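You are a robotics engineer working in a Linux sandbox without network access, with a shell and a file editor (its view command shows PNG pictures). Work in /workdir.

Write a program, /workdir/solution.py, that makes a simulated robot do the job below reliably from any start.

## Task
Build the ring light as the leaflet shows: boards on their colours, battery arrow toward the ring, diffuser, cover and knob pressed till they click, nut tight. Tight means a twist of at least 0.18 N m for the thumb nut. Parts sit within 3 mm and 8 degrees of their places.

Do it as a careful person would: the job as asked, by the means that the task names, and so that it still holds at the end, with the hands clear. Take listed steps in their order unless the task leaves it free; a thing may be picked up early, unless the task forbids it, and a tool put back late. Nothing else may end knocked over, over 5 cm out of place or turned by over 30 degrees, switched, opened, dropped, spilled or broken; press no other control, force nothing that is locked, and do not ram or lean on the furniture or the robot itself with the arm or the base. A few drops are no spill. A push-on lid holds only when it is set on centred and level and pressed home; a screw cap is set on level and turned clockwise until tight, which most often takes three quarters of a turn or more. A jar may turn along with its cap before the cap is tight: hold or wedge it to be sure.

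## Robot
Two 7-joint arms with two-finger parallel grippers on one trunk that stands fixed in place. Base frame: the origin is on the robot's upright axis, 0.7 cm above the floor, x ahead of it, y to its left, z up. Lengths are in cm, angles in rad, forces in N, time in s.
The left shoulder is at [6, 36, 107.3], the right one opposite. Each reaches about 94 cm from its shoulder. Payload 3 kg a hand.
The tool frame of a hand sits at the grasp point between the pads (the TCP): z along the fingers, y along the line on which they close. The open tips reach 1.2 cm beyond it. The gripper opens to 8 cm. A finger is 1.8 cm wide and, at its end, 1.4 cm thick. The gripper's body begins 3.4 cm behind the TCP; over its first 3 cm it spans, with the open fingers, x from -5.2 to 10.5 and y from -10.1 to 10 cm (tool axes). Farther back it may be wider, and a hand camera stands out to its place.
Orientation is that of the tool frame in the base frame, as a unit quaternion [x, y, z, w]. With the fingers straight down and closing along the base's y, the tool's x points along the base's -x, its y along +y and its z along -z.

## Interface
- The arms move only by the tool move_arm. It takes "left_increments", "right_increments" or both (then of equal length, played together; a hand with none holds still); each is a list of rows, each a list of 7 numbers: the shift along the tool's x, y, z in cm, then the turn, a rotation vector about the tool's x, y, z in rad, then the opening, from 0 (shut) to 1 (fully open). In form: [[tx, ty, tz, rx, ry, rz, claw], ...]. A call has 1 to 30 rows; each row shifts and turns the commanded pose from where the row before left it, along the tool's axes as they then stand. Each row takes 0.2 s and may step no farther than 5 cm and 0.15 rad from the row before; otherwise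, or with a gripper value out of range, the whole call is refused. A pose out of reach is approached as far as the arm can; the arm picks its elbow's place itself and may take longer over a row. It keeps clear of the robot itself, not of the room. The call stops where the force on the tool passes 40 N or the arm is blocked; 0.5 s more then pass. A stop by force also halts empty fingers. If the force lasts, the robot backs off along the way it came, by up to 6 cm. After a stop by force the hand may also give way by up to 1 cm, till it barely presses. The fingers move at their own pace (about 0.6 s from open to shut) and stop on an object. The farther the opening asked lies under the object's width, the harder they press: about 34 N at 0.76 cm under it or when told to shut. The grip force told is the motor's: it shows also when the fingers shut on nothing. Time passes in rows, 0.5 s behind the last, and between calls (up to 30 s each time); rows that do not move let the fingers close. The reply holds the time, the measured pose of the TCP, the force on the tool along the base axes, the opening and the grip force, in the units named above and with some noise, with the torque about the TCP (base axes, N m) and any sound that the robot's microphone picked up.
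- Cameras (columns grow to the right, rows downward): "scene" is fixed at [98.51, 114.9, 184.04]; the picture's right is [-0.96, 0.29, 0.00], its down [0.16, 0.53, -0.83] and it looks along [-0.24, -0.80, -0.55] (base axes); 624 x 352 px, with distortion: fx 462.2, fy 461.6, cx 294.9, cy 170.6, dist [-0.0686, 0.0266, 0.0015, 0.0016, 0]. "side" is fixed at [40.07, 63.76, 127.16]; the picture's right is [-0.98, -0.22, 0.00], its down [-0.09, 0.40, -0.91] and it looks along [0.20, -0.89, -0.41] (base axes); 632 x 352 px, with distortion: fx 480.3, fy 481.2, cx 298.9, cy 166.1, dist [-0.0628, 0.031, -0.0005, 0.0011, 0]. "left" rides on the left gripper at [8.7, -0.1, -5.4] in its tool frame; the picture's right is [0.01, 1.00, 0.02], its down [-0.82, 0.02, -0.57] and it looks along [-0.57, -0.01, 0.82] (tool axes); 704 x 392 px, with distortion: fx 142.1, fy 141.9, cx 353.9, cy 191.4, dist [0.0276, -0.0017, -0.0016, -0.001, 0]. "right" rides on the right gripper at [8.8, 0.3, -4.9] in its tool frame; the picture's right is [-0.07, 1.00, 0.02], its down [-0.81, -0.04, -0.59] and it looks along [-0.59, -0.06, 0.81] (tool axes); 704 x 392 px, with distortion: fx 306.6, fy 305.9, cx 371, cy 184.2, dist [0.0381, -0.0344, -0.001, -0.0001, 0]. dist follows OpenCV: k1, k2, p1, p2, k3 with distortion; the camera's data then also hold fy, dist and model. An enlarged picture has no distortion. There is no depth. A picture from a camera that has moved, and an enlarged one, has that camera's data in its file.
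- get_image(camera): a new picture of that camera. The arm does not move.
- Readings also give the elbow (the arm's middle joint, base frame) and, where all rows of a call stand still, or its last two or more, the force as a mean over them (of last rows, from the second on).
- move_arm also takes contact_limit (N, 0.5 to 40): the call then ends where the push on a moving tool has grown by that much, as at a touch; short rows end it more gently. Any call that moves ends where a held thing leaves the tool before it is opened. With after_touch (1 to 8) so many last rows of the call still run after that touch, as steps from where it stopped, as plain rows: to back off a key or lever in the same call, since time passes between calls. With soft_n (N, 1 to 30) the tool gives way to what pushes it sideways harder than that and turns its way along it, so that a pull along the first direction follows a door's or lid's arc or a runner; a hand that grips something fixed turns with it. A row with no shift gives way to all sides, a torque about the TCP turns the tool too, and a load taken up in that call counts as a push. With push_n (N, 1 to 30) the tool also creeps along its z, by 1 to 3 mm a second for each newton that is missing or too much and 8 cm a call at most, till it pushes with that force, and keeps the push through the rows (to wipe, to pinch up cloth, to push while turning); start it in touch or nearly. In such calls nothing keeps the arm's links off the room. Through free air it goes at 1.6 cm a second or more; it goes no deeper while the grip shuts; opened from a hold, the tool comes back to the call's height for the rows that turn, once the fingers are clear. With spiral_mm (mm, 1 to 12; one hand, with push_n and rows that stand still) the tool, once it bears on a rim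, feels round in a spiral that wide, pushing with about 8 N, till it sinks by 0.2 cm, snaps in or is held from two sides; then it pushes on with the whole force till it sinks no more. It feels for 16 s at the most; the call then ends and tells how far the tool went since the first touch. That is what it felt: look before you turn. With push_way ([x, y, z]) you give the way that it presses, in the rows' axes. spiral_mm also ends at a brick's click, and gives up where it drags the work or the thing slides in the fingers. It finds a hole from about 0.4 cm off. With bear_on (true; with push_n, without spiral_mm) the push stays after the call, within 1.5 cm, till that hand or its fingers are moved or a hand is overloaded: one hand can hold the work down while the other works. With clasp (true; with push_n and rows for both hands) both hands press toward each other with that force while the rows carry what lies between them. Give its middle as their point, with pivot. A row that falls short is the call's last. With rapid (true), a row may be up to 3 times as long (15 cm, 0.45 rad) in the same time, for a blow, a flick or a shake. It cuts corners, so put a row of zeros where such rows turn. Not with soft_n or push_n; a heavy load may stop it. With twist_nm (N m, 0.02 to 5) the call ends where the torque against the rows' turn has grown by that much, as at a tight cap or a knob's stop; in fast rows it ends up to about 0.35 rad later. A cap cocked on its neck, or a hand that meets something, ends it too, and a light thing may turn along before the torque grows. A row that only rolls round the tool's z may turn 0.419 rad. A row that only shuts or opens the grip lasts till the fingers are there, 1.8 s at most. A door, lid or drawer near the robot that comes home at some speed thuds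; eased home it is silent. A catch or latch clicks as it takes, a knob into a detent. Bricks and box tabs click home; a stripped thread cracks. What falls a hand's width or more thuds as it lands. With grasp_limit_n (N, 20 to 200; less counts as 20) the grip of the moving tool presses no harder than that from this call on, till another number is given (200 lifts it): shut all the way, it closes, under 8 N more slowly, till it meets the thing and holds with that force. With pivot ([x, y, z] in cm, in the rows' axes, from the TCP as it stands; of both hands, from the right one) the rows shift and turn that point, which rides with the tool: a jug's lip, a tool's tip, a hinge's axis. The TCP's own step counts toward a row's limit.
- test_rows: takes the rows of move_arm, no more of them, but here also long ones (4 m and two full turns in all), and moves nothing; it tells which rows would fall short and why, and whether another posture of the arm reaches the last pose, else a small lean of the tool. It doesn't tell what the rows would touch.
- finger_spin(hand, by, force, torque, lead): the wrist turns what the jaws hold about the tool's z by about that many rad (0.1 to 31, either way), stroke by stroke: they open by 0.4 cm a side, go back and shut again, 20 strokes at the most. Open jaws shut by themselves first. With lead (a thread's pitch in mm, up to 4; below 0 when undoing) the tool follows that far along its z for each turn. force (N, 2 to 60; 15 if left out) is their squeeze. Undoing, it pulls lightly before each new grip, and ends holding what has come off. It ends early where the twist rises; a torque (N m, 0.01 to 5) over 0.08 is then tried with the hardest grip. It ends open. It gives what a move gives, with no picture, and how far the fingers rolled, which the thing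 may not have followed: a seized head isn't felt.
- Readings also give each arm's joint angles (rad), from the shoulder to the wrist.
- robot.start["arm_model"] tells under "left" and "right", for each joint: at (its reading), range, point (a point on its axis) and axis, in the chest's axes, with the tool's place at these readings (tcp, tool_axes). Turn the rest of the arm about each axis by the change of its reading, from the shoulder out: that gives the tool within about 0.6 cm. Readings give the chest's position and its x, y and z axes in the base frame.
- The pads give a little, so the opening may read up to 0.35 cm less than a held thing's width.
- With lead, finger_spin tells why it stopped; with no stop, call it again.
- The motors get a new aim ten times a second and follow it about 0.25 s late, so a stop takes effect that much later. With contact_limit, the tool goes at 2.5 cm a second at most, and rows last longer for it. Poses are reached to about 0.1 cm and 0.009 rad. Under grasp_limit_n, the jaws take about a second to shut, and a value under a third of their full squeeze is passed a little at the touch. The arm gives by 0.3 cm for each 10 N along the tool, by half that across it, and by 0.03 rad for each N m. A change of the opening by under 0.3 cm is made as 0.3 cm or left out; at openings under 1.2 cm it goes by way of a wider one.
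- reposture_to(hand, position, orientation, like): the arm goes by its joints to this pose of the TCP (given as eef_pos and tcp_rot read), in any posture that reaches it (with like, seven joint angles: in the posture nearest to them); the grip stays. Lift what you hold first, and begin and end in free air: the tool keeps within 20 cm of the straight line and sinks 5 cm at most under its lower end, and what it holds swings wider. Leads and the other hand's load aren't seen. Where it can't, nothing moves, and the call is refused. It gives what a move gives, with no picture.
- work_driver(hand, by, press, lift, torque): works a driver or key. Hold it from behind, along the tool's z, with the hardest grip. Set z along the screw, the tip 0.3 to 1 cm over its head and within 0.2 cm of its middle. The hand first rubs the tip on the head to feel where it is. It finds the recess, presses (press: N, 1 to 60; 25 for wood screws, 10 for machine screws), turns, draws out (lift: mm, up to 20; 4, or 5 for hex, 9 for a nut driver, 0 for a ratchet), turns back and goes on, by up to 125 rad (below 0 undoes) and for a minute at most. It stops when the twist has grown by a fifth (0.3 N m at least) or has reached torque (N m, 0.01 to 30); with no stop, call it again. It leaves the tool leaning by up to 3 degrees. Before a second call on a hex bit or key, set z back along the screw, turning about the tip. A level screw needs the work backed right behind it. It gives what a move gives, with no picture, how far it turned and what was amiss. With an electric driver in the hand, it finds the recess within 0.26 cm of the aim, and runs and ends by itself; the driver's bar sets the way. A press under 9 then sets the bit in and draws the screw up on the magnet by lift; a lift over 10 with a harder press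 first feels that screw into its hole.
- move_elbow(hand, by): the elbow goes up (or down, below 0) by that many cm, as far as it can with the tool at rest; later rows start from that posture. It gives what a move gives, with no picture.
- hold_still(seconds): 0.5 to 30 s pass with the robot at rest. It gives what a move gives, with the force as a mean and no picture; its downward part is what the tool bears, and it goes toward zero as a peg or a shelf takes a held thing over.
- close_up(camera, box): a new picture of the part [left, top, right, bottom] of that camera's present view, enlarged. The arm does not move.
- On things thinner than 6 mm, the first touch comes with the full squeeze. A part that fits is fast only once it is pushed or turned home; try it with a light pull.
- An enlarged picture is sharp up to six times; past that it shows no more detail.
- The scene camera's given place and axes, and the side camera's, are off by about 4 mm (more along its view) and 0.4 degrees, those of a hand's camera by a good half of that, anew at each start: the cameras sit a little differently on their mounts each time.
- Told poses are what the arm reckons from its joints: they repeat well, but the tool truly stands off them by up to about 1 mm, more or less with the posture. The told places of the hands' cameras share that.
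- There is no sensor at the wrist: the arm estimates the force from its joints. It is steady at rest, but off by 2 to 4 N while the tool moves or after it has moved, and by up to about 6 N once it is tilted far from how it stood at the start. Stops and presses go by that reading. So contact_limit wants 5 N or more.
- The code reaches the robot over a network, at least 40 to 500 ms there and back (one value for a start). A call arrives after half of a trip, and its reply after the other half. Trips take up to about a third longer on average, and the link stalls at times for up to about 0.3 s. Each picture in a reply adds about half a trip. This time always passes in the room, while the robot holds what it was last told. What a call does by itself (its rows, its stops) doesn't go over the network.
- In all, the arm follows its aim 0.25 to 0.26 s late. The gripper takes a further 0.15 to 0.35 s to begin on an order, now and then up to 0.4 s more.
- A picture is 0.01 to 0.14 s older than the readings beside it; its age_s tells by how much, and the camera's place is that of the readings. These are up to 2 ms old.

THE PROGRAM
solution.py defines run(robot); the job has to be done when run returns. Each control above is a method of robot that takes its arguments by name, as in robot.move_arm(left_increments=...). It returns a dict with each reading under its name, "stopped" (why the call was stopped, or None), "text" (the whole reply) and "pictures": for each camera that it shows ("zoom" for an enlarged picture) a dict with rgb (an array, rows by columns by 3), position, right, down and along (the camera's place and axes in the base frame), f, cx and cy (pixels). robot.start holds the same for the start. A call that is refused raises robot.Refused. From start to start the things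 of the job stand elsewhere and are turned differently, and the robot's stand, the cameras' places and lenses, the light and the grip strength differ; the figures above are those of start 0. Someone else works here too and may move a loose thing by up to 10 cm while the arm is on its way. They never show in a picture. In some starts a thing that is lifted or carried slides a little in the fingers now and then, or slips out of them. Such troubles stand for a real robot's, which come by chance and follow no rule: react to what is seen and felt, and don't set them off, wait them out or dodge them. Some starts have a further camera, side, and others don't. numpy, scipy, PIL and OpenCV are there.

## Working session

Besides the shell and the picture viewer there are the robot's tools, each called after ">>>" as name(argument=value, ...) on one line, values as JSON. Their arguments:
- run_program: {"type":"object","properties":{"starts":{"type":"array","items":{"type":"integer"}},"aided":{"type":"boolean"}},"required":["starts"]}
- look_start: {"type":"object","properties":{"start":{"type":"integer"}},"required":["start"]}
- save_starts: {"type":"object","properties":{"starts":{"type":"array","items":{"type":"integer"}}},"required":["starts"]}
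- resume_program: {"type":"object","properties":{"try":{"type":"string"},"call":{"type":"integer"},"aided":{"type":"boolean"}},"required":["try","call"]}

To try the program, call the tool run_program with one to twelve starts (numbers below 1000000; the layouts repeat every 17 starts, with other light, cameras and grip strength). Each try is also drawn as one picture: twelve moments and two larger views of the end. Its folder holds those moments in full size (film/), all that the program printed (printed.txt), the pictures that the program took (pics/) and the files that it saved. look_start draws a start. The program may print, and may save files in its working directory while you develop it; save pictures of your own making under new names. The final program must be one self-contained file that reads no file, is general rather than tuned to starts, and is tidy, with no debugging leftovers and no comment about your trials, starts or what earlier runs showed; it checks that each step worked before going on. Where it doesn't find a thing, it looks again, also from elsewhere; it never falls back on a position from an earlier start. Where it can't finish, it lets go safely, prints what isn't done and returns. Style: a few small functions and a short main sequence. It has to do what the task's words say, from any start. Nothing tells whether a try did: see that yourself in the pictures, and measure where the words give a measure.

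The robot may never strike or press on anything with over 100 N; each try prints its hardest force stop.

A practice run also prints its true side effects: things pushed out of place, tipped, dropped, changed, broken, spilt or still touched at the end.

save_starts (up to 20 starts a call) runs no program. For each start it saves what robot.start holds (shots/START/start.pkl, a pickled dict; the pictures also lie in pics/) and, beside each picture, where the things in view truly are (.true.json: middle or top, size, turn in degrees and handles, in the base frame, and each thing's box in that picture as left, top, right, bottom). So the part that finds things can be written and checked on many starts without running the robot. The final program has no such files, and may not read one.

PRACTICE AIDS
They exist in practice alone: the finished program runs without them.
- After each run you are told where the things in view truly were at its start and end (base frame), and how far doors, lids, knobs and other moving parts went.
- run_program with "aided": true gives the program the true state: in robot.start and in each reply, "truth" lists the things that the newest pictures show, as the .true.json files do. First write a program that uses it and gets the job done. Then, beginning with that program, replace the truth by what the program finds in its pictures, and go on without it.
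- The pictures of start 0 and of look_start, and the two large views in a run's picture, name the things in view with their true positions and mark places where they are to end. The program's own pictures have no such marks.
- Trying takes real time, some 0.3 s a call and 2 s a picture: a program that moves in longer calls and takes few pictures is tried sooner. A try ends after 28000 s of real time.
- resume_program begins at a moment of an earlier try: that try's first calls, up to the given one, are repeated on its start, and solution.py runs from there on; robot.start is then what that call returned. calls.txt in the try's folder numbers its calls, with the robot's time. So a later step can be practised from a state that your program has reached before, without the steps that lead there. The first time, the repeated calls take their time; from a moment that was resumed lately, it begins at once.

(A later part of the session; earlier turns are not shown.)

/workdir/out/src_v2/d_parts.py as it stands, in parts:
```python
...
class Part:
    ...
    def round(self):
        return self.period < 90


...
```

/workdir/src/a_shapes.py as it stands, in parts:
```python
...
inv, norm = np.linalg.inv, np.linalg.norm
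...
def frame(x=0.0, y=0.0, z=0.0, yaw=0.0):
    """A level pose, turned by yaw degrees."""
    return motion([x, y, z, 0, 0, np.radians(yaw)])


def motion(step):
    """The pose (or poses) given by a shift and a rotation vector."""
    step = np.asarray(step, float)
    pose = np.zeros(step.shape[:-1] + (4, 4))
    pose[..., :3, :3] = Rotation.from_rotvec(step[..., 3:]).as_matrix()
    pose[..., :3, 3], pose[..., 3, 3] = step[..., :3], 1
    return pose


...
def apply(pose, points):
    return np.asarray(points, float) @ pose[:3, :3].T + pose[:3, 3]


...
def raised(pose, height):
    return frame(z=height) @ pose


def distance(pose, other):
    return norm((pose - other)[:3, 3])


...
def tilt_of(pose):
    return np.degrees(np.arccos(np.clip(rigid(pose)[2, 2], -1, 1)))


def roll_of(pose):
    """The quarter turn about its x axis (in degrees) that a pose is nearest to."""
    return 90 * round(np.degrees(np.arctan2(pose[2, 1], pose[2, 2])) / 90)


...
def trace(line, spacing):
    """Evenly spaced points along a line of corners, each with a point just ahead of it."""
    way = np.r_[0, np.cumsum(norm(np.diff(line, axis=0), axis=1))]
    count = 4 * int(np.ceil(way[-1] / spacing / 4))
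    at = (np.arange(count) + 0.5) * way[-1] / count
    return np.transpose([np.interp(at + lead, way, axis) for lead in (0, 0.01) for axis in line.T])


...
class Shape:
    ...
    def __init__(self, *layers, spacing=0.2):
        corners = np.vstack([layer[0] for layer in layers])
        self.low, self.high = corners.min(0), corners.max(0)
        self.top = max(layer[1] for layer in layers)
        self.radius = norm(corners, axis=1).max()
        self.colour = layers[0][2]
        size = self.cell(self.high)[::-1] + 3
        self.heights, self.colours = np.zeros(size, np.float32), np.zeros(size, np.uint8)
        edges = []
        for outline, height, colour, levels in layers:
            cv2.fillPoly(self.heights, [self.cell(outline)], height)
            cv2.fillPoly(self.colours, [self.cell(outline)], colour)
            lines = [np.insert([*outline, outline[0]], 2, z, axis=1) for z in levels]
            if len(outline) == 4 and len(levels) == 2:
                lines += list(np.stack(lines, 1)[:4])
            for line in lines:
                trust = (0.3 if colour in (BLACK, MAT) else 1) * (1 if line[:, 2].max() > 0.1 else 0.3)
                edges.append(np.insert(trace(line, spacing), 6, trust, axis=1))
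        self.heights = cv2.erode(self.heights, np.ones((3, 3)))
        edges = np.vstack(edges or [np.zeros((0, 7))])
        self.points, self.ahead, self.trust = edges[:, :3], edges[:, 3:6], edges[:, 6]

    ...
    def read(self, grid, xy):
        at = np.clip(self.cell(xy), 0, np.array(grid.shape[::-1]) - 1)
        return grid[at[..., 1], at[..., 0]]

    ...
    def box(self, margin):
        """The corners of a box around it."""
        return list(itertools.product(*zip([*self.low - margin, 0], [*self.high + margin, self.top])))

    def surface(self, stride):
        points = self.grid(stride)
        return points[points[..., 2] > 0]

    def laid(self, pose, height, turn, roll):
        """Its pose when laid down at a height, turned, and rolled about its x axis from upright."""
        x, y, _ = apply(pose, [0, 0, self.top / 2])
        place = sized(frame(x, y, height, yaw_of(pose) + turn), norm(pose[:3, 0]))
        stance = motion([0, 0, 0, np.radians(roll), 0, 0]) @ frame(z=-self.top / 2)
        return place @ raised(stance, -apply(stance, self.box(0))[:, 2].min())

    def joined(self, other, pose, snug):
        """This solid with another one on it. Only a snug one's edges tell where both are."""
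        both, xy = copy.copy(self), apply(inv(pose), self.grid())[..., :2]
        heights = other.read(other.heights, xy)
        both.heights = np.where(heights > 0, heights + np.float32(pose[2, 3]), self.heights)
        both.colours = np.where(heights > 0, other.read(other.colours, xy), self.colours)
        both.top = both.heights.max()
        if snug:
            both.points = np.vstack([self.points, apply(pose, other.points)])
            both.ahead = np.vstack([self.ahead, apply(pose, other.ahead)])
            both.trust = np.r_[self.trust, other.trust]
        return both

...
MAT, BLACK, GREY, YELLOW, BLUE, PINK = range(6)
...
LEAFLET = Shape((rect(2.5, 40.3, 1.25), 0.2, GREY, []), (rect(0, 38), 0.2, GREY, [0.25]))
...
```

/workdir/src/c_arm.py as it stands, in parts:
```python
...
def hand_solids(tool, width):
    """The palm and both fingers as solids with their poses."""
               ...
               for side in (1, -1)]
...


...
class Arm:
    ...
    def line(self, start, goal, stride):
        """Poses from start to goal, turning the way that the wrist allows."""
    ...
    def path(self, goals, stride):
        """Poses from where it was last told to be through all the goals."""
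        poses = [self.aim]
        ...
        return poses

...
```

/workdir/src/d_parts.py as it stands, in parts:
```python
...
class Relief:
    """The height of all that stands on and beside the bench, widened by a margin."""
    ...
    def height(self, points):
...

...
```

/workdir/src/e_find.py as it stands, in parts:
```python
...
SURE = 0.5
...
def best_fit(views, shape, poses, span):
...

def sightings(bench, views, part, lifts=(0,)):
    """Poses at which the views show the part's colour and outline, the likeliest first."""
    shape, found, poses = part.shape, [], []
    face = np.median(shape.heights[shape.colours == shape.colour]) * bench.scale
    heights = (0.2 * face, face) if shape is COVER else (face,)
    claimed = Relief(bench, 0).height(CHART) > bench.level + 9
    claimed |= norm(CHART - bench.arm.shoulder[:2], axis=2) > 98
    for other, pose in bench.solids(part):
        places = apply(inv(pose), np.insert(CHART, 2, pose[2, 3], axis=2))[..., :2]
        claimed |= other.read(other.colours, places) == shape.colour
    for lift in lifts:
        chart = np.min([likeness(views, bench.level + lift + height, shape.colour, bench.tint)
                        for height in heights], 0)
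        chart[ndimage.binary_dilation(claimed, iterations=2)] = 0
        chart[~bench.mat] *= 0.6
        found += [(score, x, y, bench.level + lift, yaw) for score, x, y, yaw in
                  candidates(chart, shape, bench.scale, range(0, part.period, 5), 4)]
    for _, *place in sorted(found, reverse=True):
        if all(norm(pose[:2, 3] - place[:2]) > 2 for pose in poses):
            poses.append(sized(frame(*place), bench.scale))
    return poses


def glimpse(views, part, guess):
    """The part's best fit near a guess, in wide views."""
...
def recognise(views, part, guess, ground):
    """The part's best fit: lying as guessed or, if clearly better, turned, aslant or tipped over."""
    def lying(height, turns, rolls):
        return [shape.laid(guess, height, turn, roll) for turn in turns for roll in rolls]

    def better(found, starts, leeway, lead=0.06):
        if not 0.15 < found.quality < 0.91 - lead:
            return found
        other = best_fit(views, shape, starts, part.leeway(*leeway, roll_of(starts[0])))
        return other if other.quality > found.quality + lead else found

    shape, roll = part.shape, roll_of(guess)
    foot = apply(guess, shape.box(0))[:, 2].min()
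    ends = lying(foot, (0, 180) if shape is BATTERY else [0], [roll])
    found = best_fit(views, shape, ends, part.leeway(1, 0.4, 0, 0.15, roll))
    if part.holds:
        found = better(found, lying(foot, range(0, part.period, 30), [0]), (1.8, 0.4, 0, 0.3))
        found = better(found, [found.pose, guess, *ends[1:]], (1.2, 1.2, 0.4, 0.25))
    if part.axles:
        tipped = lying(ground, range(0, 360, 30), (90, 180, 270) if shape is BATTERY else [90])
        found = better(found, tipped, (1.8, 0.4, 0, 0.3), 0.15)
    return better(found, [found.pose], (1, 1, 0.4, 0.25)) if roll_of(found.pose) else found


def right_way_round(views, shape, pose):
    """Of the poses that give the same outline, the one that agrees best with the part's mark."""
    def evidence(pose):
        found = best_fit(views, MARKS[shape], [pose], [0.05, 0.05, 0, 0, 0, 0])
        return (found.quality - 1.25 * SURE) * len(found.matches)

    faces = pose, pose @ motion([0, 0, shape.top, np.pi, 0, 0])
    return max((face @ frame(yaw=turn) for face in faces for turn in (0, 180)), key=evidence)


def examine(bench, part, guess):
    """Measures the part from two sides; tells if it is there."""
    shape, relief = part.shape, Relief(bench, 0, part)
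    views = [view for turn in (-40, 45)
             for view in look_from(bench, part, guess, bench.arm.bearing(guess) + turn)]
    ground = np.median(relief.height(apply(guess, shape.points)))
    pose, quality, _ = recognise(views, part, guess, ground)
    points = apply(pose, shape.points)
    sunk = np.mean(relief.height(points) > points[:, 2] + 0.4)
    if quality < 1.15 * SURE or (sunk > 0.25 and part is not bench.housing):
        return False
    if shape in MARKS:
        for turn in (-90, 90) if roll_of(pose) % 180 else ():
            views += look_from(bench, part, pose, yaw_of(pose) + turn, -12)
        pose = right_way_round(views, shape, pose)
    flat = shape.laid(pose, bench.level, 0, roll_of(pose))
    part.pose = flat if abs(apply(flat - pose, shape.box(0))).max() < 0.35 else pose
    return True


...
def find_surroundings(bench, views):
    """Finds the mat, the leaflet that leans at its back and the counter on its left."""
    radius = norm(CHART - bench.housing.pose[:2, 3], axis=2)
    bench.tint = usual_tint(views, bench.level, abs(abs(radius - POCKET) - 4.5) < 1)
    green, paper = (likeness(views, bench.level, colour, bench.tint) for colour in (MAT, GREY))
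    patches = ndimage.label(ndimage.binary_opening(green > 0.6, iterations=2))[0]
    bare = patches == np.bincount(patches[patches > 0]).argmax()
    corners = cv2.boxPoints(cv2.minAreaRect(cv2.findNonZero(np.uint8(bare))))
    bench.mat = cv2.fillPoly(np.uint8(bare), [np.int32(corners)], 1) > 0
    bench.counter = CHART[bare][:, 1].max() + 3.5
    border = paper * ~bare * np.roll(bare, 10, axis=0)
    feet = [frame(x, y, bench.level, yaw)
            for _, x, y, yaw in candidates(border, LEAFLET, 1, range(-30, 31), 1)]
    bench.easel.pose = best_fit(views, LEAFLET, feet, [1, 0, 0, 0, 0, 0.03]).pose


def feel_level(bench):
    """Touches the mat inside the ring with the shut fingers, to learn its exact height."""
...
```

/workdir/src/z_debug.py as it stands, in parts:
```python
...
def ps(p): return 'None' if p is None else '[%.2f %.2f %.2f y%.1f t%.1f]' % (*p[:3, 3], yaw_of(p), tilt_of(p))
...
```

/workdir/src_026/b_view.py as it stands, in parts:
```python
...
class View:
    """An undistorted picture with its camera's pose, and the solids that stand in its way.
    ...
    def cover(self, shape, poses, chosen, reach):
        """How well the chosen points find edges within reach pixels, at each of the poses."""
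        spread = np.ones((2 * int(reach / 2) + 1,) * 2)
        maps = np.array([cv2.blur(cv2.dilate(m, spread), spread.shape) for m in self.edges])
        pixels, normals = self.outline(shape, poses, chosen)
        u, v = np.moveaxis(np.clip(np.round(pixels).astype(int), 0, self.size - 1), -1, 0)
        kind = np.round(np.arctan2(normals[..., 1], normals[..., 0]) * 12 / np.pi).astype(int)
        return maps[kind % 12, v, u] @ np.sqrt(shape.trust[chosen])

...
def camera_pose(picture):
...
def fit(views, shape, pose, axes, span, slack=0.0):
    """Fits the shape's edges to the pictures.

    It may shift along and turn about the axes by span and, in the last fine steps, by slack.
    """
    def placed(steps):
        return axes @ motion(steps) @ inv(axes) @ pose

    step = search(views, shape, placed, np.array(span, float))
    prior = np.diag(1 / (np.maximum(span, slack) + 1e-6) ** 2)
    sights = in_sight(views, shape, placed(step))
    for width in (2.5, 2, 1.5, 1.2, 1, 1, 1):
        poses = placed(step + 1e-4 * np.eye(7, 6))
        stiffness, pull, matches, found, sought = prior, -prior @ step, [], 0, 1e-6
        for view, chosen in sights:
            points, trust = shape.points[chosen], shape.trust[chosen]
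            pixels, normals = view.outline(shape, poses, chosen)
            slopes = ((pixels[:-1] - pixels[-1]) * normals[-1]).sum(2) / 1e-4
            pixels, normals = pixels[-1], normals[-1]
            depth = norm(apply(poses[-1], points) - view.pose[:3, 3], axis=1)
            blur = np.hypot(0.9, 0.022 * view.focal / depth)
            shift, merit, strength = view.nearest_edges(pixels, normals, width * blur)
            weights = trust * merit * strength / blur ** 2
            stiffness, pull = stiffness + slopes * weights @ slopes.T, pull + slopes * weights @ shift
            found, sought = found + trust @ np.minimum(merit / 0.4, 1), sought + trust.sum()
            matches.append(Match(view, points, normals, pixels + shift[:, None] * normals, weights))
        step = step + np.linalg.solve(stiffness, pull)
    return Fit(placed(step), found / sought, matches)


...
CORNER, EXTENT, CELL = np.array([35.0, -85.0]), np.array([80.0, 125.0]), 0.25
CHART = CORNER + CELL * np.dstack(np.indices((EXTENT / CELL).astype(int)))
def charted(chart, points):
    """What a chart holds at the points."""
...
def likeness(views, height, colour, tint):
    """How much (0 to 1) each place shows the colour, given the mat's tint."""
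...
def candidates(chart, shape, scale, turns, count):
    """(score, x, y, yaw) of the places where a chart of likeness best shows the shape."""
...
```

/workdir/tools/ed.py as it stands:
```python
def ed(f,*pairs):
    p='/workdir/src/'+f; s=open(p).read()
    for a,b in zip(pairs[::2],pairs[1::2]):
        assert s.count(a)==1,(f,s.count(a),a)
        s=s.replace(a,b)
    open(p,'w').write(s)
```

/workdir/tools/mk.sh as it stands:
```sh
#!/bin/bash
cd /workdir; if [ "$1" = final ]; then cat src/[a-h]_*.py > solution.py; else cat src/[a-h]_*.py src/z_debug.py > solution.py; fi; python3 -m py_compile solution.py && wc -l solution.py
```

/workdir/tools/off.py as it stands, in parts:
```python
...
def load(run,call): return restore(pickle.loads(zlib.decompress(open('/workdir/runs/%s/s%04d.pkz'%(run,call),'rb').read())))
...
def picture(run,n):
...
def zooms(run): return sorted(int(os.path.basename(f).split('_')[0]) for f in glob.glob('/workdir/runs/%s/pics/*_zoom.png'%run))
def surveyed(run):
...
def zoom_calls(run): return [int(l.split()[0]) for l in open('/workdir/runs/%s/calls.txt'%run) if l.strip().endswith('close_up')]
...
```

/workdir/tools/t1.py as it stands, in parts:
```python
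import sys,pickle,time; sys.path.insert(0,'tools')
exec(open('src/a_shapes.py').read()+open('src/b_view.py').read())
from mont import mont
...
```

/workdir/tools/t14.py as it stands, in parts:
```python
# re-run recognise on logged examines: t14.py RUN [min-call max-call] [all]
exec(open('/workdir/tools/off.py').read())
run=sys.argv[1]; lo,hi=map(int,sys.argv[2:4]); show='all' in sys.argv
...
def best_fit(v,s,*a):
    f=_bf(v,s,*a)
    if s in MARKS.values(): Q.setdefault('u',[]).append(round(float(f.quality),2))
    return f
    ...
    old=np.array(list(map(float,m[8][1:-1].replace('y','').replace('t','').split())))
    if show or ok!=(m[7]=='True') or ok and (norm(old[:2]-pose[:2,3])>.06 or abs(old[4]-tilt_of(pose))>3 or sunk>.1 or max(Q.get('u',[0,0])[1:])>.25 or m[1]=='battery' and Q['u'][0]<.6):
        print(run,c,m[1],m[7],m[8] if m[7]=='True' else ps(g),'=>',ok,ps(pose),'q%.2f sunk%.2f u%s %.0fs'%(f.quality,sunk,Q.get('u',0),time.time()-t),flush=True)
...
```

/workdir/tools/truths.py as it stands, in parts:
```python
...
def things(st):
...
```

```bash
cd /workdir && ls shots && ls shots/0 shots/0/pics && python3 - <<'E'
import sys; sys.path.insert(0,'/workdir/tools'); from truths import things
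import json,glob
for k in (0,1,7):
    print(k,[t['name'] for t in things(k)])
for f in glob.glob('/workdir/shots/0/pics/*.true.json'):
    print(f,[t for t in json.load(open(f))['things'] if 'leaflet' in t['name']])
E
```

```text
0
1
10
1003
11
12
13
14
15
16
17
2
20
3
34
37
4
5
51
6
7
8
9
shots/0:
pics
start.pkl

shots/0/pics:
000_left.json
000_left.png
000_left.true.json
000_right.json
000_right.png
000_right.true.json
000_scene.json
000_scene.png
000_scene.true.json
000_side.json
000_side.png
000_side.true.json
0 ['ring light housing', 'yellow light board', 'blue light board', 'yellow light board', 'blue light board', 'battery pack', 'phone cradle', 'battery cover', 'diffuser ring', 'thumb nut', 'dimmer knob', 'green backdrop board']
1 ['ring light housing', 'yellow light board', 'blue light board', 'yellow light board', 'blue light board', 'battery pack', 'phone cradle', 'battery cover', 'diffuser ring', 'thumb nut', 'dimmer knob']
7 ['ring light housing', 'yellow light board', 'blue light board', 'yellow light board', 'blue light board', 'battery pack', 'phone cradle', 'battery cover', 'diffuser ring', 'thumb nut', 'dimmer knob', 'green backdrop board', 'ring light leaflet']
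/workdir/shots/0/pics/000_side.true.json []
/workdir/shots/0/pics/000_scene.true.json []
/workdir/shots/0/pics/000_right.true.json []
/workdir/shots/0/pics/000_left.true.json []
```

```bash
cd /workdir && ls runs/026_start198/pics | head -8; ls runs | grep -E "^02[2-6]" | tr '\n' ' '; cat > /tmp/t16.py <<'E'
exec(open('/workdir/tools/off.py').read())
ims=[]
for run in sys.argv[1:]:
    b,views=surveyed(run)
    green, paper = (likeness(views, b.level, c, b.tint) for c in (MAT, GREY))
    im=np.uint8(255*np.dstack([paper,np.maximum(green*.6,paper),paper]))
    im[b.mat&~ndimage.binary_erosion(b.mat)]=(255,0,0)
    for q in apply(b.easel.pose,[[0,y,0] for y in np.linspace(-20.15,20.15,60)]):
        i,j=((q[:2]-CORNER)/CELL).astype(int); im[i,j]=(0,0,255)
    m=CHART[b.mat]; print(run,int(run.split('start')[1])%17,ps(b.easel.pose),'mat mid y %.1f'%m[:,1].mean())
    ims.append(cv2.putText(im[::-1,::-1].copy(),run,(3,20),0,.6,(255,0,255),2))
while len(ims)%3: ims.append(ims[0]*0)
cv2.imwrite('/tmp/m.png',np.vstack([np.hstack(ims[i:i+3]) for i in range(0,len(ims),3)][:3]))
E
python3 /tmp/t16.py 030_start198 $(ls runs | grep -E "^02[2346]")
```

```text
000_left.json
000_left.png
000_right.json
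000_right.png
000_scene.json
000_scene.png
000_side.json
000_side.png
022_start10 022_start11 022_start13 022_start14 022_start15 022_start16 022_start7 022_start9 023_start170 023_start171 023_start172 023_start173 023_start174 023_start175 023_start176 023_start178 023_start179 023_start180 024_start187 024_start189 024_start190 024_start193 024_start194 024_start195 024_start196 024_start198 024_start199 024_start201 024_start202 024_start203 025_start198 026_start194 026_start198 026_start201 026_start306 026_start307 026_start308 026_start309 026_start310 026_start311 026_start312 030_start198 11 [89.14 -18.25 75.42 y-0.7 t0.0] mat mid y -20.6
022_start10 10 [89.99 -8.79 76.24 y7.8 t0.0] mat mid y -10.7
022_start11 11 [89.06 -18.00 75.37 y-0.6 t0.0] mat mid y -20.4
022_start13 13 [89.91 -19.50 74.50 y1.5 t0.0] mat mid y -19.7
022_start14 14 [89.39 -20.01 75.81 y1.8 t0.0] mat mid y -20.3
022_start15 15 [91.64 -20.25 76.17 y1.2 t0.0] mat mid y -20.4
022_start16 16 [90.35 -19.26 74.44 y2.2 t0.0] mat mid y -19.3
022_start7 7 [90.13 -18.49 76.21 y-1.7 t0.0] mat mid y -18.7
022_start9 9 [89.51 -14.76 75.93 y2.9 t0.0] mat mid y -14.4
023_start170 0 [85.59 -27.48 74.59 y-5.5 t0.0] mat mid y -27.6
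023_start171 1 [90.44 -13.03 74.83 y5.1 t0.0] mat mid y -14.5
023_start172 2 [88.37 -22.22 74.60 y-4.5 t0.0] mat mid y -22.7
023_start173 3 [87.08 -17.24 74.44 y-3.1 t0.0] mat mid y -26.1
023_start174 4 [89.10 -25.24 74.58 y-2.4 t0.0] mat mid y -25.0
023_start175 5 [85.60 -24.49 74.80 y-4.3 t0.0] mat mid y -24.6
023_start176 6 [90.06 -13.76 76.23 y2.4 t0.0] mat mid y -14.1
023_start178 8 [89.20 -11.02 75.99 y3.1 t0.0] mat mid y -18.6
023_start179 9 [89.52 -14.51 75.84 y2.9 t0.0] mat mid y -14.2
023_start180 10 [90.27 -9.53 76.36 y7.6 t0.0] mat mid y -10.0
024_start187 0 [85.66 -26.99 74.63 y-5.5 t0.0] mat mid y -27.7
024_start189 2 [88.36 -23.74 74.44 y-4.6 t0.0] mat mid y -22.6
024_start190 3 [86.53 -24.74 74.36 y-3.1 t0.0] mat mid y -26.0
024_start193 6 [90.26 -13.76 76.29 y2.3 t0.0] mat mid y -14.1
024_start194 7 [90.03 -18.49 76.03 y-1.6 t0.0] mat mid y -18.6
024_start195 8 [89.30 -11.26 76.04 y3.0 t0.0] mat mid y -18.8
024_start196 9 [89.28 -13.01 75.76 y2.9 t0.0] mat mid y -14.5
024_start198 11 [89.27 -13.75 75.09 y-0.7 t0.0] mat mid y -20.6
024_start199 12 [90.78 -16.25 75.78 y0.5 t0.0] mat mid y -21.4
024_start201 14 [89.18 -20.01 75.94 y1.8 t0.0] mat mid y -20.4
024_start202 15 [91.57 -14.00 76.19 y1.1 t0.0] mat mid y -20.7
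024_start203 16 [90.31 -18.26 74.52 y2.2 t0.0] mat mid y -19.3
026_start194 7 [89.96 -19.00 76.26 y-1.6 t0.0] mat mid y -18.6
026_start198 11 [89.10 -18.25 75.42 y-0.7 t0.0] mat mid y -20.6
026_start201 14 [89.19 -20.01 75.98 y1.8 t0.0] mat mid y -20.4
026_start306 0 [85.55 -26.98 74.65 y-5.5 t0.0] mat mid y -27.6
026_start307 1 [90.24 -12.77 74.86 y5.3 t0.0] mat mid y -14.6
026_start308 2 [88.13 -24.24 74.61 y-4.6 t0.0] mat mid y -22.7
026_start309 3 [86.76 -24.49 74.59 y-3.1 t0.0] mat mid y -26.1
026_start310 4 [89.15 -25.74 74.81 y-2.5 t0.0] mat mid y -25.1
026_start311 5 [85.74 -24.23 74.87 y-4.2 t0.0] mat mid y -24.6
026_start312 6 [90.06 -14.01 76.35 y2.3 t0.0] mat mid y -14.3
```

View /tmp/m.png

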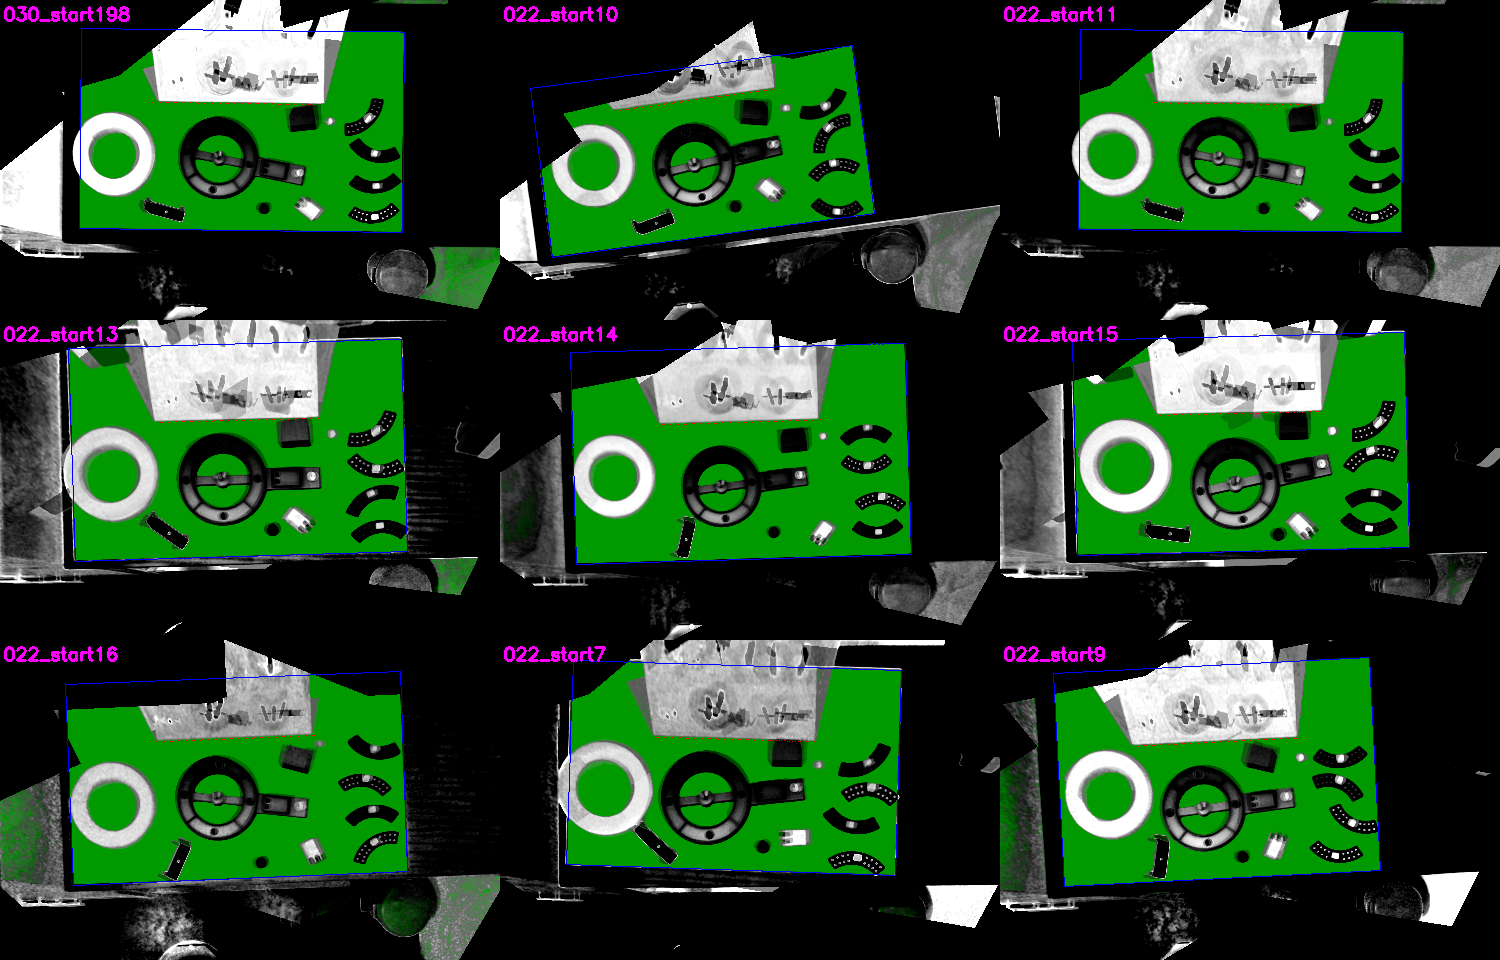

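```bash
cd /workdir
PYTHONPATH=tools python3 - <<'E'
from ed import ed
ed('e_find.py','''    border = paper * ~bare * np.roll(bare, 10, axis=0)
    feet = [frame(x, y, bench.level, yaw)
            for _, x, y, yaw in candidates(border, LEAFLET, 1, range(-30, 31), 1)]
    bench.easel.pose = best_fit(views, LEAFLET, feet, [1, 0, 0, 0, 0, 0.03]).pose
''','''    border = paper * ~bare * np.roll(bare, 10, axis=0)
    feet = [frame(x, y, bench.level, yaw) @ frame(y=aside)
            for _, x, y, yaw in candidates(border, LEAFLET, 1, range(-30, 31), 1)
            for aside in np.arange(-14, 14, CELL)]
    feet.sort(key=lambda foot: -charted(paper, apply(foot, LEAFLET.surface(10))).sum())
    bench.easel.pose = best_fit(views, LEAFLET, feet[:1], [1, 0, 0, 0, 0, 0.03]).pose
''',
'''    if part.axles:
        tipped =''','''    if part.axles and ground is not None:
        tipped =''',
'''        return (found.quality - 1.25 * SURE) * len(found.matches)''',
'''        return (found.quality - distance(found.pose, pose) - SURE) * len(found.matches)''',
'''    ground = np.median(relief.height(apply(guess, shape.points)))
''','''    points = apply(guess, shape.points)
    ground = np.median(relief.height(points)) if charted(bench.mat, points).any() else None
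''')
ed('a_shapes.py','''            for line in lines:
                trust = (0.3 if colour in (BLACK, MAT) else 1) * (1 if line[:, 2].max() > 0.1 else 0.3)
                edges.append(np.insert(trace(line, spacing), 6, trust, axis=1))
''','''            contrast = 0.3 if colour in (BLACK, MAT) else 1
            edges += [np.insert(trace(line, spacing), 6, contrast, axis=1) for line in lines]
''','self.points, self.ahead, self.trust = ','self.points, self.ahead, self.contrast = ',
'both.trust = np.r_[self.trust, other.trust]','both.contrast = np.r_[self.contrast, other.trust(pose)]',
'''    def laid(self''','''    def trust(self, pose):
        """How well each edge point shows at a pose: poorly in the shadow at its foot."""
        up = rolled(roll_of(pose))[2, :3]
        return self.contrast * np.where(self.points @ up > min(self.box(0) @ up) + 0.101, 1, 0.3)

    def laid(self''',
'''stance = motion([0, 0, 0, np.radians(roll), 0, 0]) @ frame''','''stance = rolled(roll) @ frame''',
'''def motion(step):''','''def rolled(angle):
    """A turn about x, in degrees."""
    return motion([0, 0, 0, np.radians(angle), 0, 0])


def motion(step):''')
ed('b_view.py','np.sqrt(shape.trust[chosen])','np.sqrt(shape.trust(poses[0])[chosen])','shape.points[chosen], shape.trust[chosen]','shape.points[chosen], shape.trust(pose)[chosen]')
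ed('e_find.py','pose @ motion([0, 0, shape.top, np.pi, 0, 0])','pose @ raised(rolled(180), shape.top)')
E
grep -n "trust" src/*.py; tools/mk.sh; python3 /tmp/t16.py 030_start198 022_start10 023_start173 023_start178 024_start195 024_start198 024_start199 024_start202 026_start307 026_start308 026_start309 023_start180 024_start189
```

```text
src/a_shapes.py:164:    def trust(self, pose):
src/a_shapes.py:186:            both.contrast = np.r_[self.contrast, other.trust(pose)]
src/b_view.py:69:        return maps[kind % 12, v, u] @ np.sqrt(shape.trust(poses[0])[chosen])
src/b_view.py:140:            points, trust = shape.points[chosen], shape.trust(pose)[chosen]
src/b_view.py:147:            weights = trust * merit * strength / blur ** 2
src/b_view.py:149:            found, sought = found + trust @ np.minimum(merit / 0.4, 1), sought + trust.sum()
1608 solution.py
030_start198 11 [89.11 -20.25 75.42 y-0.7 t0.0] mat mid y -20.6
022_start10 10 [90.03 -9.03 76.24 y7.8 t0.0] mat mid y -10.7
023_start173 3 [86.56 -26.73 74.44 y-3.2 t0.0] mat mid y -26.1
023_start178 8 [89.59 -18.26 75.99 y3.1 t0.0] mat mid y -18.6
024_start195 8 [89.66 -18.00 76.04 y3.0 t0.0] mat mid y -18.8
024_start198 11 [89.19 -20.75 75.09 y-0.7 t0.0] mat mid y -20.6
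024_start199 12 [90.82 -21.50 75.78 y0.5 t0.0] mat mid y -21.4
024_start202 15 [91.69 -20.25 76.19 y1.1 t0.0] mat mid y -20.7
026_start307 1 [90.31 -13.52 74.86 y5.3 t0.0] mat mid y -14.6
026_start308 2 [88.20 -23.49 74.61 y-4.5 t0.0] mat mid y -22.7
026_start309 3 [86.65 -26.48 74.59 y-3.1 t0.0] mat mid y -26.1
023_start180 10 [90.17 -8.79 76.36 y7.6 t0.0] mat mid y -10.0
024_start189 2 [88.38 -23.49 74.44 y-4.6 t0.0] mat mid y -22.6
```

View /tmp/m.png

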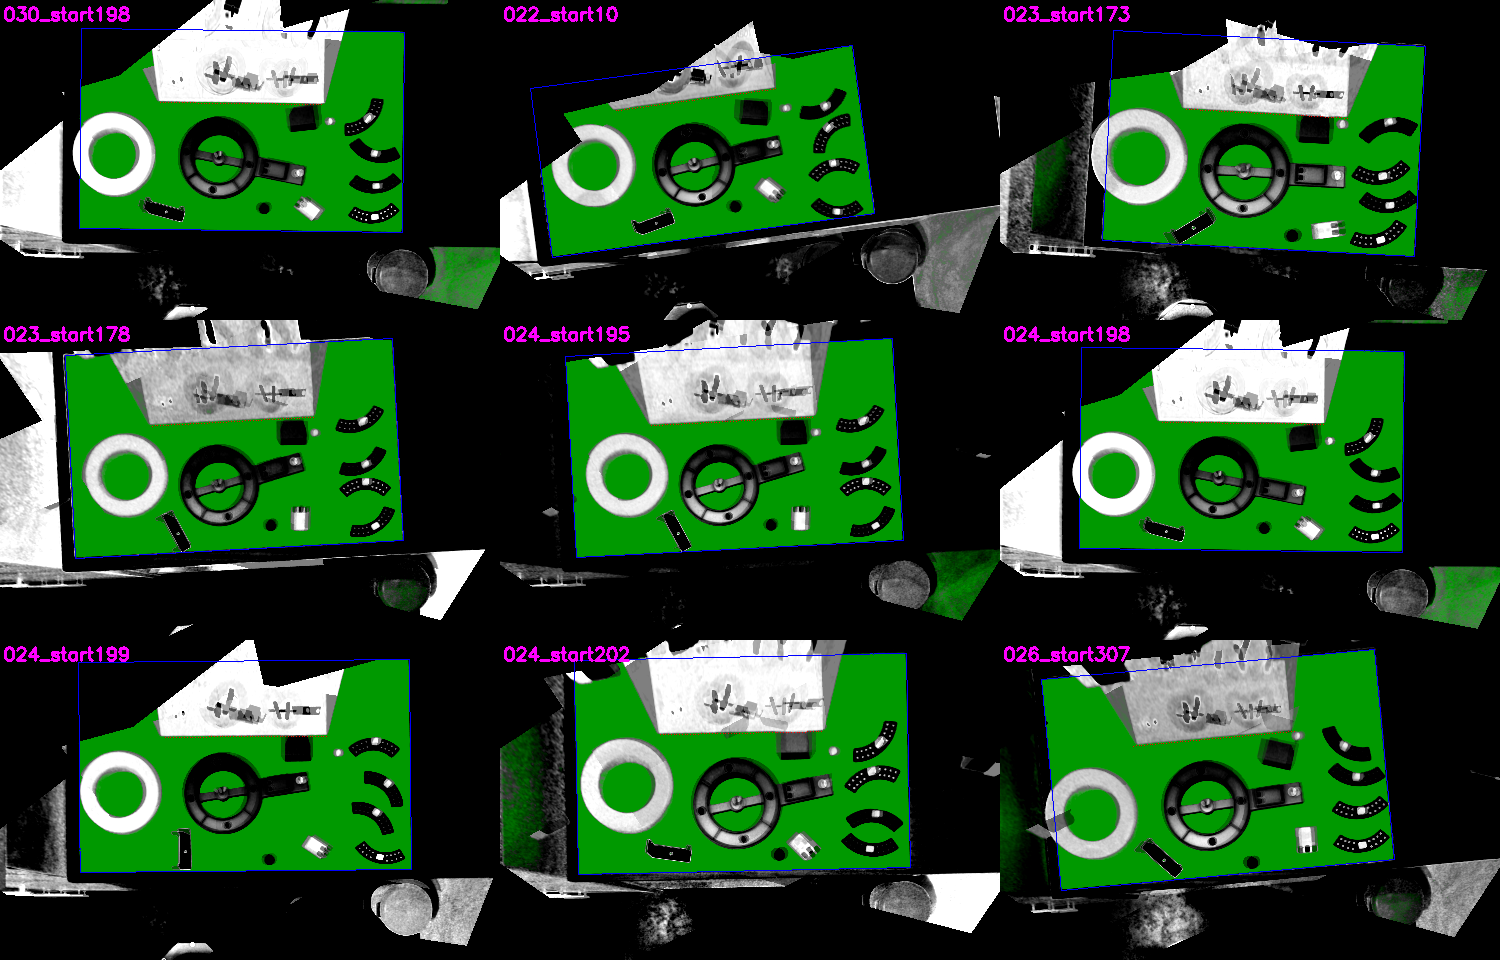

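```bash
cd /workdir && sed -i "s/append(round(float(f.quality),2))/append(round(float(f.quality-distance(f.pose,a[0][0])),2))/; s/max(Q.get('u',\[0,0\])\[1:\])>.25/max(Q.get('u',[0,0])[1:])>.33/; s/Q\['u'\]\[0\]<.6/Q['u'][0]<.75/" tools/t14.py && export OMP_NUM_THREADS=1 && (timeout 560 python3 tools/t14.py 030_start306 530 600 all > /tmp/a.txt 2>&1 & timeout 560 python3 tools/t14.py 026_start310 0 2000 all > /tmp/b.txt 2>&1; wait); cut -c1-200 /tmp/a.txt; head -8 /tmp/b.txt | cut -c1-200; nproc
```

```text
030_start306 539 battery False [55.25 -42.50 74.65 y-105.0 t0.0] => True [55.28 -42.51 76.81 y-103.8 t180.0] q0.77 sunk0.00 u[-0.0, -0.0, 0.0, 0.0] 27s
030_start306 543 battery False [69.00 -38.50 74.65 y-95.0 t0.0] => True [68.88 -38.20 77.98 y84.7 t180.0] q0.64 sunk0.01 u[0.0, 0.0, 0.02, 0.03] 26s
030_start306 547 battery False [83.75 -17.50 77.95 y85.0 t0.0] => False [82.74 -18.35 77.64 y84.6 t0.0] q0.14 sunk0.00 u0 1s
030_start306 551 battery False [84.25 -11.25 77.95 y-95.0 t0.0] => False [85.34 -10.40 78.33 y84.5 t0.0] q0.20 sunk0.00 u0 25s
030_start306 566 battery False [55.25 -42.50 74.65 y-105.0 t0.0] => True [55.28 -42.47 76.81 y76.3 t180.0] q0.76 sunk0.00 u[-0.0, 0.0, 0.01, 0.01] 28s
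030_start306 570 battery False [69.00 -38.50 74.65 y-95.0 t0.0] => False [69.13 -38.50 76.91 y76.2 t148.3] q0.71 sunk0.46 u0 27s
030_start306 570 battery False [95.00 -6.50 74.65 y10.0 t0.0] => False [95.00 -6.50 74.65 y10.0 t0.0] q0.00 sunk0.23 u0 0s
030_start306 574 battery False [84.25 -12.25 77.95 y-95.0 t0.0] => False [85.32 -11.33 78.29 y84.4 t0.0] q0.18 sunk0.00 u0 27s
030_start306 588 battery False [55.25 -42.50 74.65 y75.0 t0.0] => True [55.25 -42.50 76.81 y-103.8 t180.0] q0.81 sunk0.00 u[0.0, -0.0, 0.01, 0.01] 29s
030_start306 592 battery False [69.00 -38.25 74.65 y-95.0 t0.0] => True [68.88 -38.16 77.94 y-95.3 t180.0] q0.62 sunk0.02 u[-0.0, -0.0, 0.03, 0.02] 26s
030_start306 594 battery True [50.49 12.60 75.78 y77.7 t90.0] => False [51.43 16.12 74.43 y81.2 t12.8] q0.40 sunk0.37 u0 5s
026_start310 338 battery True [60.42 -42.84 74.81 y-153.2 t0.0] => True [60.42 -42.84 74.81 y-153.2 t0.0] q0.89 sunk0.00 u[0.97, 0.22, -0.0, -0.0] 1s
026_start310 368 battery False [67.83 -40.03 76.97 y-86.3 t0.0] => False [68.08 -37.77 77.23 y84.6 t21.9] q0.29 sunk0.00 u0 25s
026_start310 382 battery False [86.25 -42.50 78.11 y90.0 t0.0] => False [88.13 -41.12 79.06 y79.6 t20.5] q0.30 sunk0.00 u0 25s
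026_start310 386 battery False [67.50 -36.25 75.91 y90.0 t0.0] => True [68.76 -36.16 76.49 y-86.3 t90.0] q0.88 sunk0.00 u[0.94, 0.55, -0.0, -0.0] 25s
026_start310 390 battery False [87.75 -8.25 77.01 y-90.0 t0.0] => False [88.73 -7.83 76.98 y87.4 t0.0] q0.20 sunk0.00 u0 27s
026_start310 394 battery False [86.75 -31.75 78.11 y-90.0 t0.0] => False [88.23 -32.82 79.30 y-100.4 t20.3] q0.30 sunk0.00 u0 27s
026_start310 409 battery False [67.50 -36.25 75.91 y90.0 t0.0] => True [68.76 -36.17 76.49 y-86.1 t90.0] q0.89 sunk0.00 u[0.94, 0.52, 0.0, -0.0] 27s
026_start310 413 battery False [86.75 -31.50 78.11 y-90.0 t0.0] => False [88.64 -32.75 79.53 y-99.6 t30.0] q0.35 sunk0.00 u0 28s
1
```

```bash
cd /workdir; awk '/== tip cradle/{f=1} f' runs/030_start198/log.txt | grep -E "examine x[0-9]+ dof[3-6].* t(8[0-9]|9[0-9]|1[67][0-9]|180)\." | cut -c1-90; sed -n 369,432p runs/030_start198/log.txt | grep -E "examine battery|survey| t90" | cut -c1-130
```

```text
      fit 537 examine x1 dof4 q0.80 n1088 [64.00 -2.87 76.62 y75.3 t90.0]
      fit 539 examine x2 dof6 q0.82 n1088 [64.01 -2.87 76.60 y75.4 t90.2]
      fit 540 examine x1 dof6 q0.82 n1086 [64.01 -2.87 76.60 y75.4 t90.2]
      fit 547 examine x12 dof4 q0.79 n1069 [64.02 -2.85 76.61 y-104.8 t90.0]
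      fit 548 examine x1 dof6 q0.79 n1083 [64.03 -2.85 76.60 y-104.6 t90.2]
      fit 625 examine x1 dof4 q0.85 n417 [65.11 -42.80 76.50 y-1.2 t90.0]
      fit 627 examine x2 dof6 q0.85 n419 [65.11 -42.80 76.50 y-1.2 t90.2]
      fit 628 examine x1 dof6 q0.85 n417 [65.11 -42.80 76.50 y-1.2 t90.2]
      fit 645 examine x12 dof4 q0.85 n418 [65.10 -42.80 76.50 y179.0 t90.0]
      fit 791 examine x1 dof4 q0.43 n360 [77.21 -47.90 77.10 y-179.7 t90.0]
      fit 793 examine x2 dof6 q0.69 n357 [77.54 -47.62 76.27 y179.6 t90.0]
      fit 794 examine x12 dof4 q0.76 n354 [77.55 -46.15 76.27 y-0.6 t90.0]
      fit 795 examine x1 dof6 q0.65 n358 [77.53 -47.62 76.28 y179.7 t90.1]
      fit 800 examine x1 dof4 q0.68 n357 [77.49 -47.64 76.34 y179.6 t90.0]
      fit 802 examine x2 dof6 q0.68 n358 [77.49 -47.64 76.34 y179.6 t90.2]
      fit 803 examine x12 dof4 q0.76 n352 [77.50 -46.16 76.33 y-0.7 t90.0]
      fit 804 examine x1 dof6 q0.68 n360 [77.49 -47.64 76.34 y179.7 t90.2]
      fit 826 examine x1 dof4 q0.76 n264 [77.42 -47.05 76.50 y-0.9 t180.0]
      fit 828 examine x2 dof6 q0.83 n266 [77.49 -47.02 76.65 y3.9 t175.2]
      fit 829 examine x1 dof6 q0.83 n268 [77.49 -47.02 76.65 y5.7 t175.0]
      fit 867 examine x1 dof4 q0.78 n352 [77.55 -46.17 76.27 y0.5 t90.0]
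      fit 869 examine x2 dof6 q0.78 n353 [77.55 -46.17 76.28 y0.6 t90.3]
      fit 870 examine x1 dof6 q0.77 n354 [77.54 -46.17 76.28 y0.6 t90.3]
  survey 0 call 428 t=649 real 726
      fit 254 examine x36 dof4 q0.32 n484 [88.10 -3.40 76.72 y78.4 t90.0]
  examine battery [87.50 -3.50 77.62 y-90.0 t0.0] -> False None call 442 t=681 real 784
  examine battery [101.75 -41.25 77.62 y-90.0 t0.0] -> False None call 442 t=681 real 785
      fit 259 examine x36 dof4 q0.26 n532 [89.21 -27.41 77.38 y164.1 t90.0]
  examine battery [87.25 -27.25 77.62 y90.0 t0.0] -> False None call 446 t=716 real 830
      fit 263 examine x36 dof4 q0.33 n469 [87.81 -21.59 76.80 y-104.1 t90.0]
  examine battery [87.25 -20.00 77.62 y-90.0 t0.0] -> False None call 450 t=749 real 872
  survey -18 call 450 t=749 real 872
      fit 276 examine x36 dof4 q0.31 n448 [88.14 -3.46 76.67 y-101.3 t90.0]
  examine battery [87.50 -4.25 77.62 y-90.0 t0.0] -> False None call 465 t=807 real 937
      fit 280 examine x36 dof4 q0.28 n545 [89.15 -27.41 77.38 y165.7 t90.0]
  examine battery [87.25 -28.00 77.62 y90.0 t0.0] -> False None call 469 t=838 real 975
      fit 284 examine x36 dof4 q0.82 n659 [62.49 -37.88 76.97 y-172.7 t90.0]
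      fit 285 examine x1 dof6 q0.82 n659 [62.49 -37.88 76.97 y-172.6 t90.0]
      fit 286 examine x1 dof2 q0.96 n144 [62.54 -37.89 76.97 y-172.7 t90.0]
      fit 287 examine x1 dof2 q0.47 n144 [62.60 -37.86 76.97 y7.3 t90.0]
      fit 288 examine x1 dof2 q0.12 n144 [62.28 -36.10 76.97 y-172.7 t90.0]
      fit 289 examine x1 dof2 q0.11 n144 [62.25 -36.10 76.97 y7.3 t90.0]
  examine battery [62.25 -36.75 76.52 y-160.0 t0.0] -> True [62.49 -37.88 77.06 y-172.7 t90.0] call 477 t=901 real 1034
  seat_taken None [11.12 -8.08 0.75 y-71.5 t90.0]
```

```bash
cd /workdir && PYTHONPATH=tools python3 - <<'E'
from ed import ed
ed('e_find.py','''    if quality < 1.15 * SURE or (sunk > 0.25 and part is not bench.housing):
''','''    needed = (1.4 if tilt_of(pose) > 135 else 1.15) * SURE  # a blank underside is easily mistaken
    if quality < needed or (sunk > 0.25 and part is not bench.housing):
''','''    for lift in lifts:
        chart =''','''    support = ndimage.maximum_filter(Relief(bench, 0, bench.easel).height(CHART), 15) - bench.level
    for lift in lifts:
        chart =''','''        chart[~bench.mat] *= 0.6
''','''        chart[~bench.mat | (support < lift - 0.8)] *= 0.55
''')
E
tools/mk.sh; cat > /tmp/t17.py <<'E'
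exec(open('/workdir/tools/off.py').read())
for run,c,name in (('030_start198',428,'battery'),('026_start310',368,'battery'),('030_start306',574,'battery')):
    S=sorted(int(f[-8:-4]) for f in glob.glob('/workdir/runs/%s/*.pkz'%run)); zc=zoom_calls(run); zs=zooms(run)
    b=load(run,max(s for s in S if s<=c)); p=[q for q in b.loose if q.name==name][0]; G['tag']='take_stock'
    i=min(k for k,x in enumerate(zc) if x>c); views=[]
    for n in zs[i:i+5]:
        pic=picture(run,n); views.append(View(pic,b.mount,hand_solids(camera_pose(pic)@inv(b.arm.camera),8)))
    print(run,[(ps(g),round(float(glimpse(views,p,g).quality),2)) for g in sightings(b,views,p,(0,1.1,2.2,3.3))])
E
python3 /tmp/t17.py
```

```text
1610 solution.py
030_start198 [('[62.75 -37.00 75.42 y180.0 t0.0]', 0.29), ('[87.25 -39.00 77.62 y100.0 t0.0]', 0.27), ('[87.25 -33.25 77.62 y-90.0 t0.0]', 0.28), ('[100.75 -36.75 75.42 y180.0 t0.0]', 0.24), ('[97.00 -36.75 75.42 y0.0 t0.0]', 0.23), ('[78.50 -13.50 78.72 y-90.0 t0.0]', 0.23), ('[78.50 -16.50 78.72 y90.0 t0.0]', 0.2), ('[87.50 -3.50 77.62 y-90.0 t0.0]', 0.29), ('[76.50 21.75 78.72 y170.0 t0.0]', 0.21), ('[86.25 -19.50 78.72 y85.0 t0.0]', 0.26)]
026_start310 [('[67.75 -36.25 74.81 y90.0 t0.0]', 0.37), ('[86.50 -38.25 77.01 y-90.0 t0.0]', 0.26), ('[86.25 -42.50 78.11 y90.0 t0.0]', 0.28), ('[44.25 -71.75 74.81 y80.0 t0.0]', 0.12), ('[87.75 -8.25 77.01 y-90.0 t0.0]', 0.31), ('[75.75 -19.00 78.11 y-50.0 t0.0]', 0.18), ('[45.00 -69.25 78.11 y-20.0 t0.0]', 0.13), ('[49.25 -71.50 75.91 y-95.0 t0.0]', 0.26), ('[37.50 -3.75 74.81 y-70.0 t0.0]', 0.26)]
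030_start306 [('[55.25 -42.50 74.65 y75.0 t0.0]', 0.44), ('[82.00 -44.50 77.95 y100.0 t0.0]', 0.3), ('[82.00 -38.25 77.95 y-90.0 t0.0]', 0.27), ('[83.00 -26.75 77.95 y-90.0 t0.0]', 0.28), ('[69.00 -38.25 74.65 y-95.0 t0.0]', 0.5), ('[50.50 14.00 75.75 y85.0 t0.0]', 0.35), ('[68.50 -44.25 76.85 y175.0 t0.0]', 0.28)]
```

```bash
cd /workdir && cp solution.py out/solution_033.py
```

```text
(no output)
```

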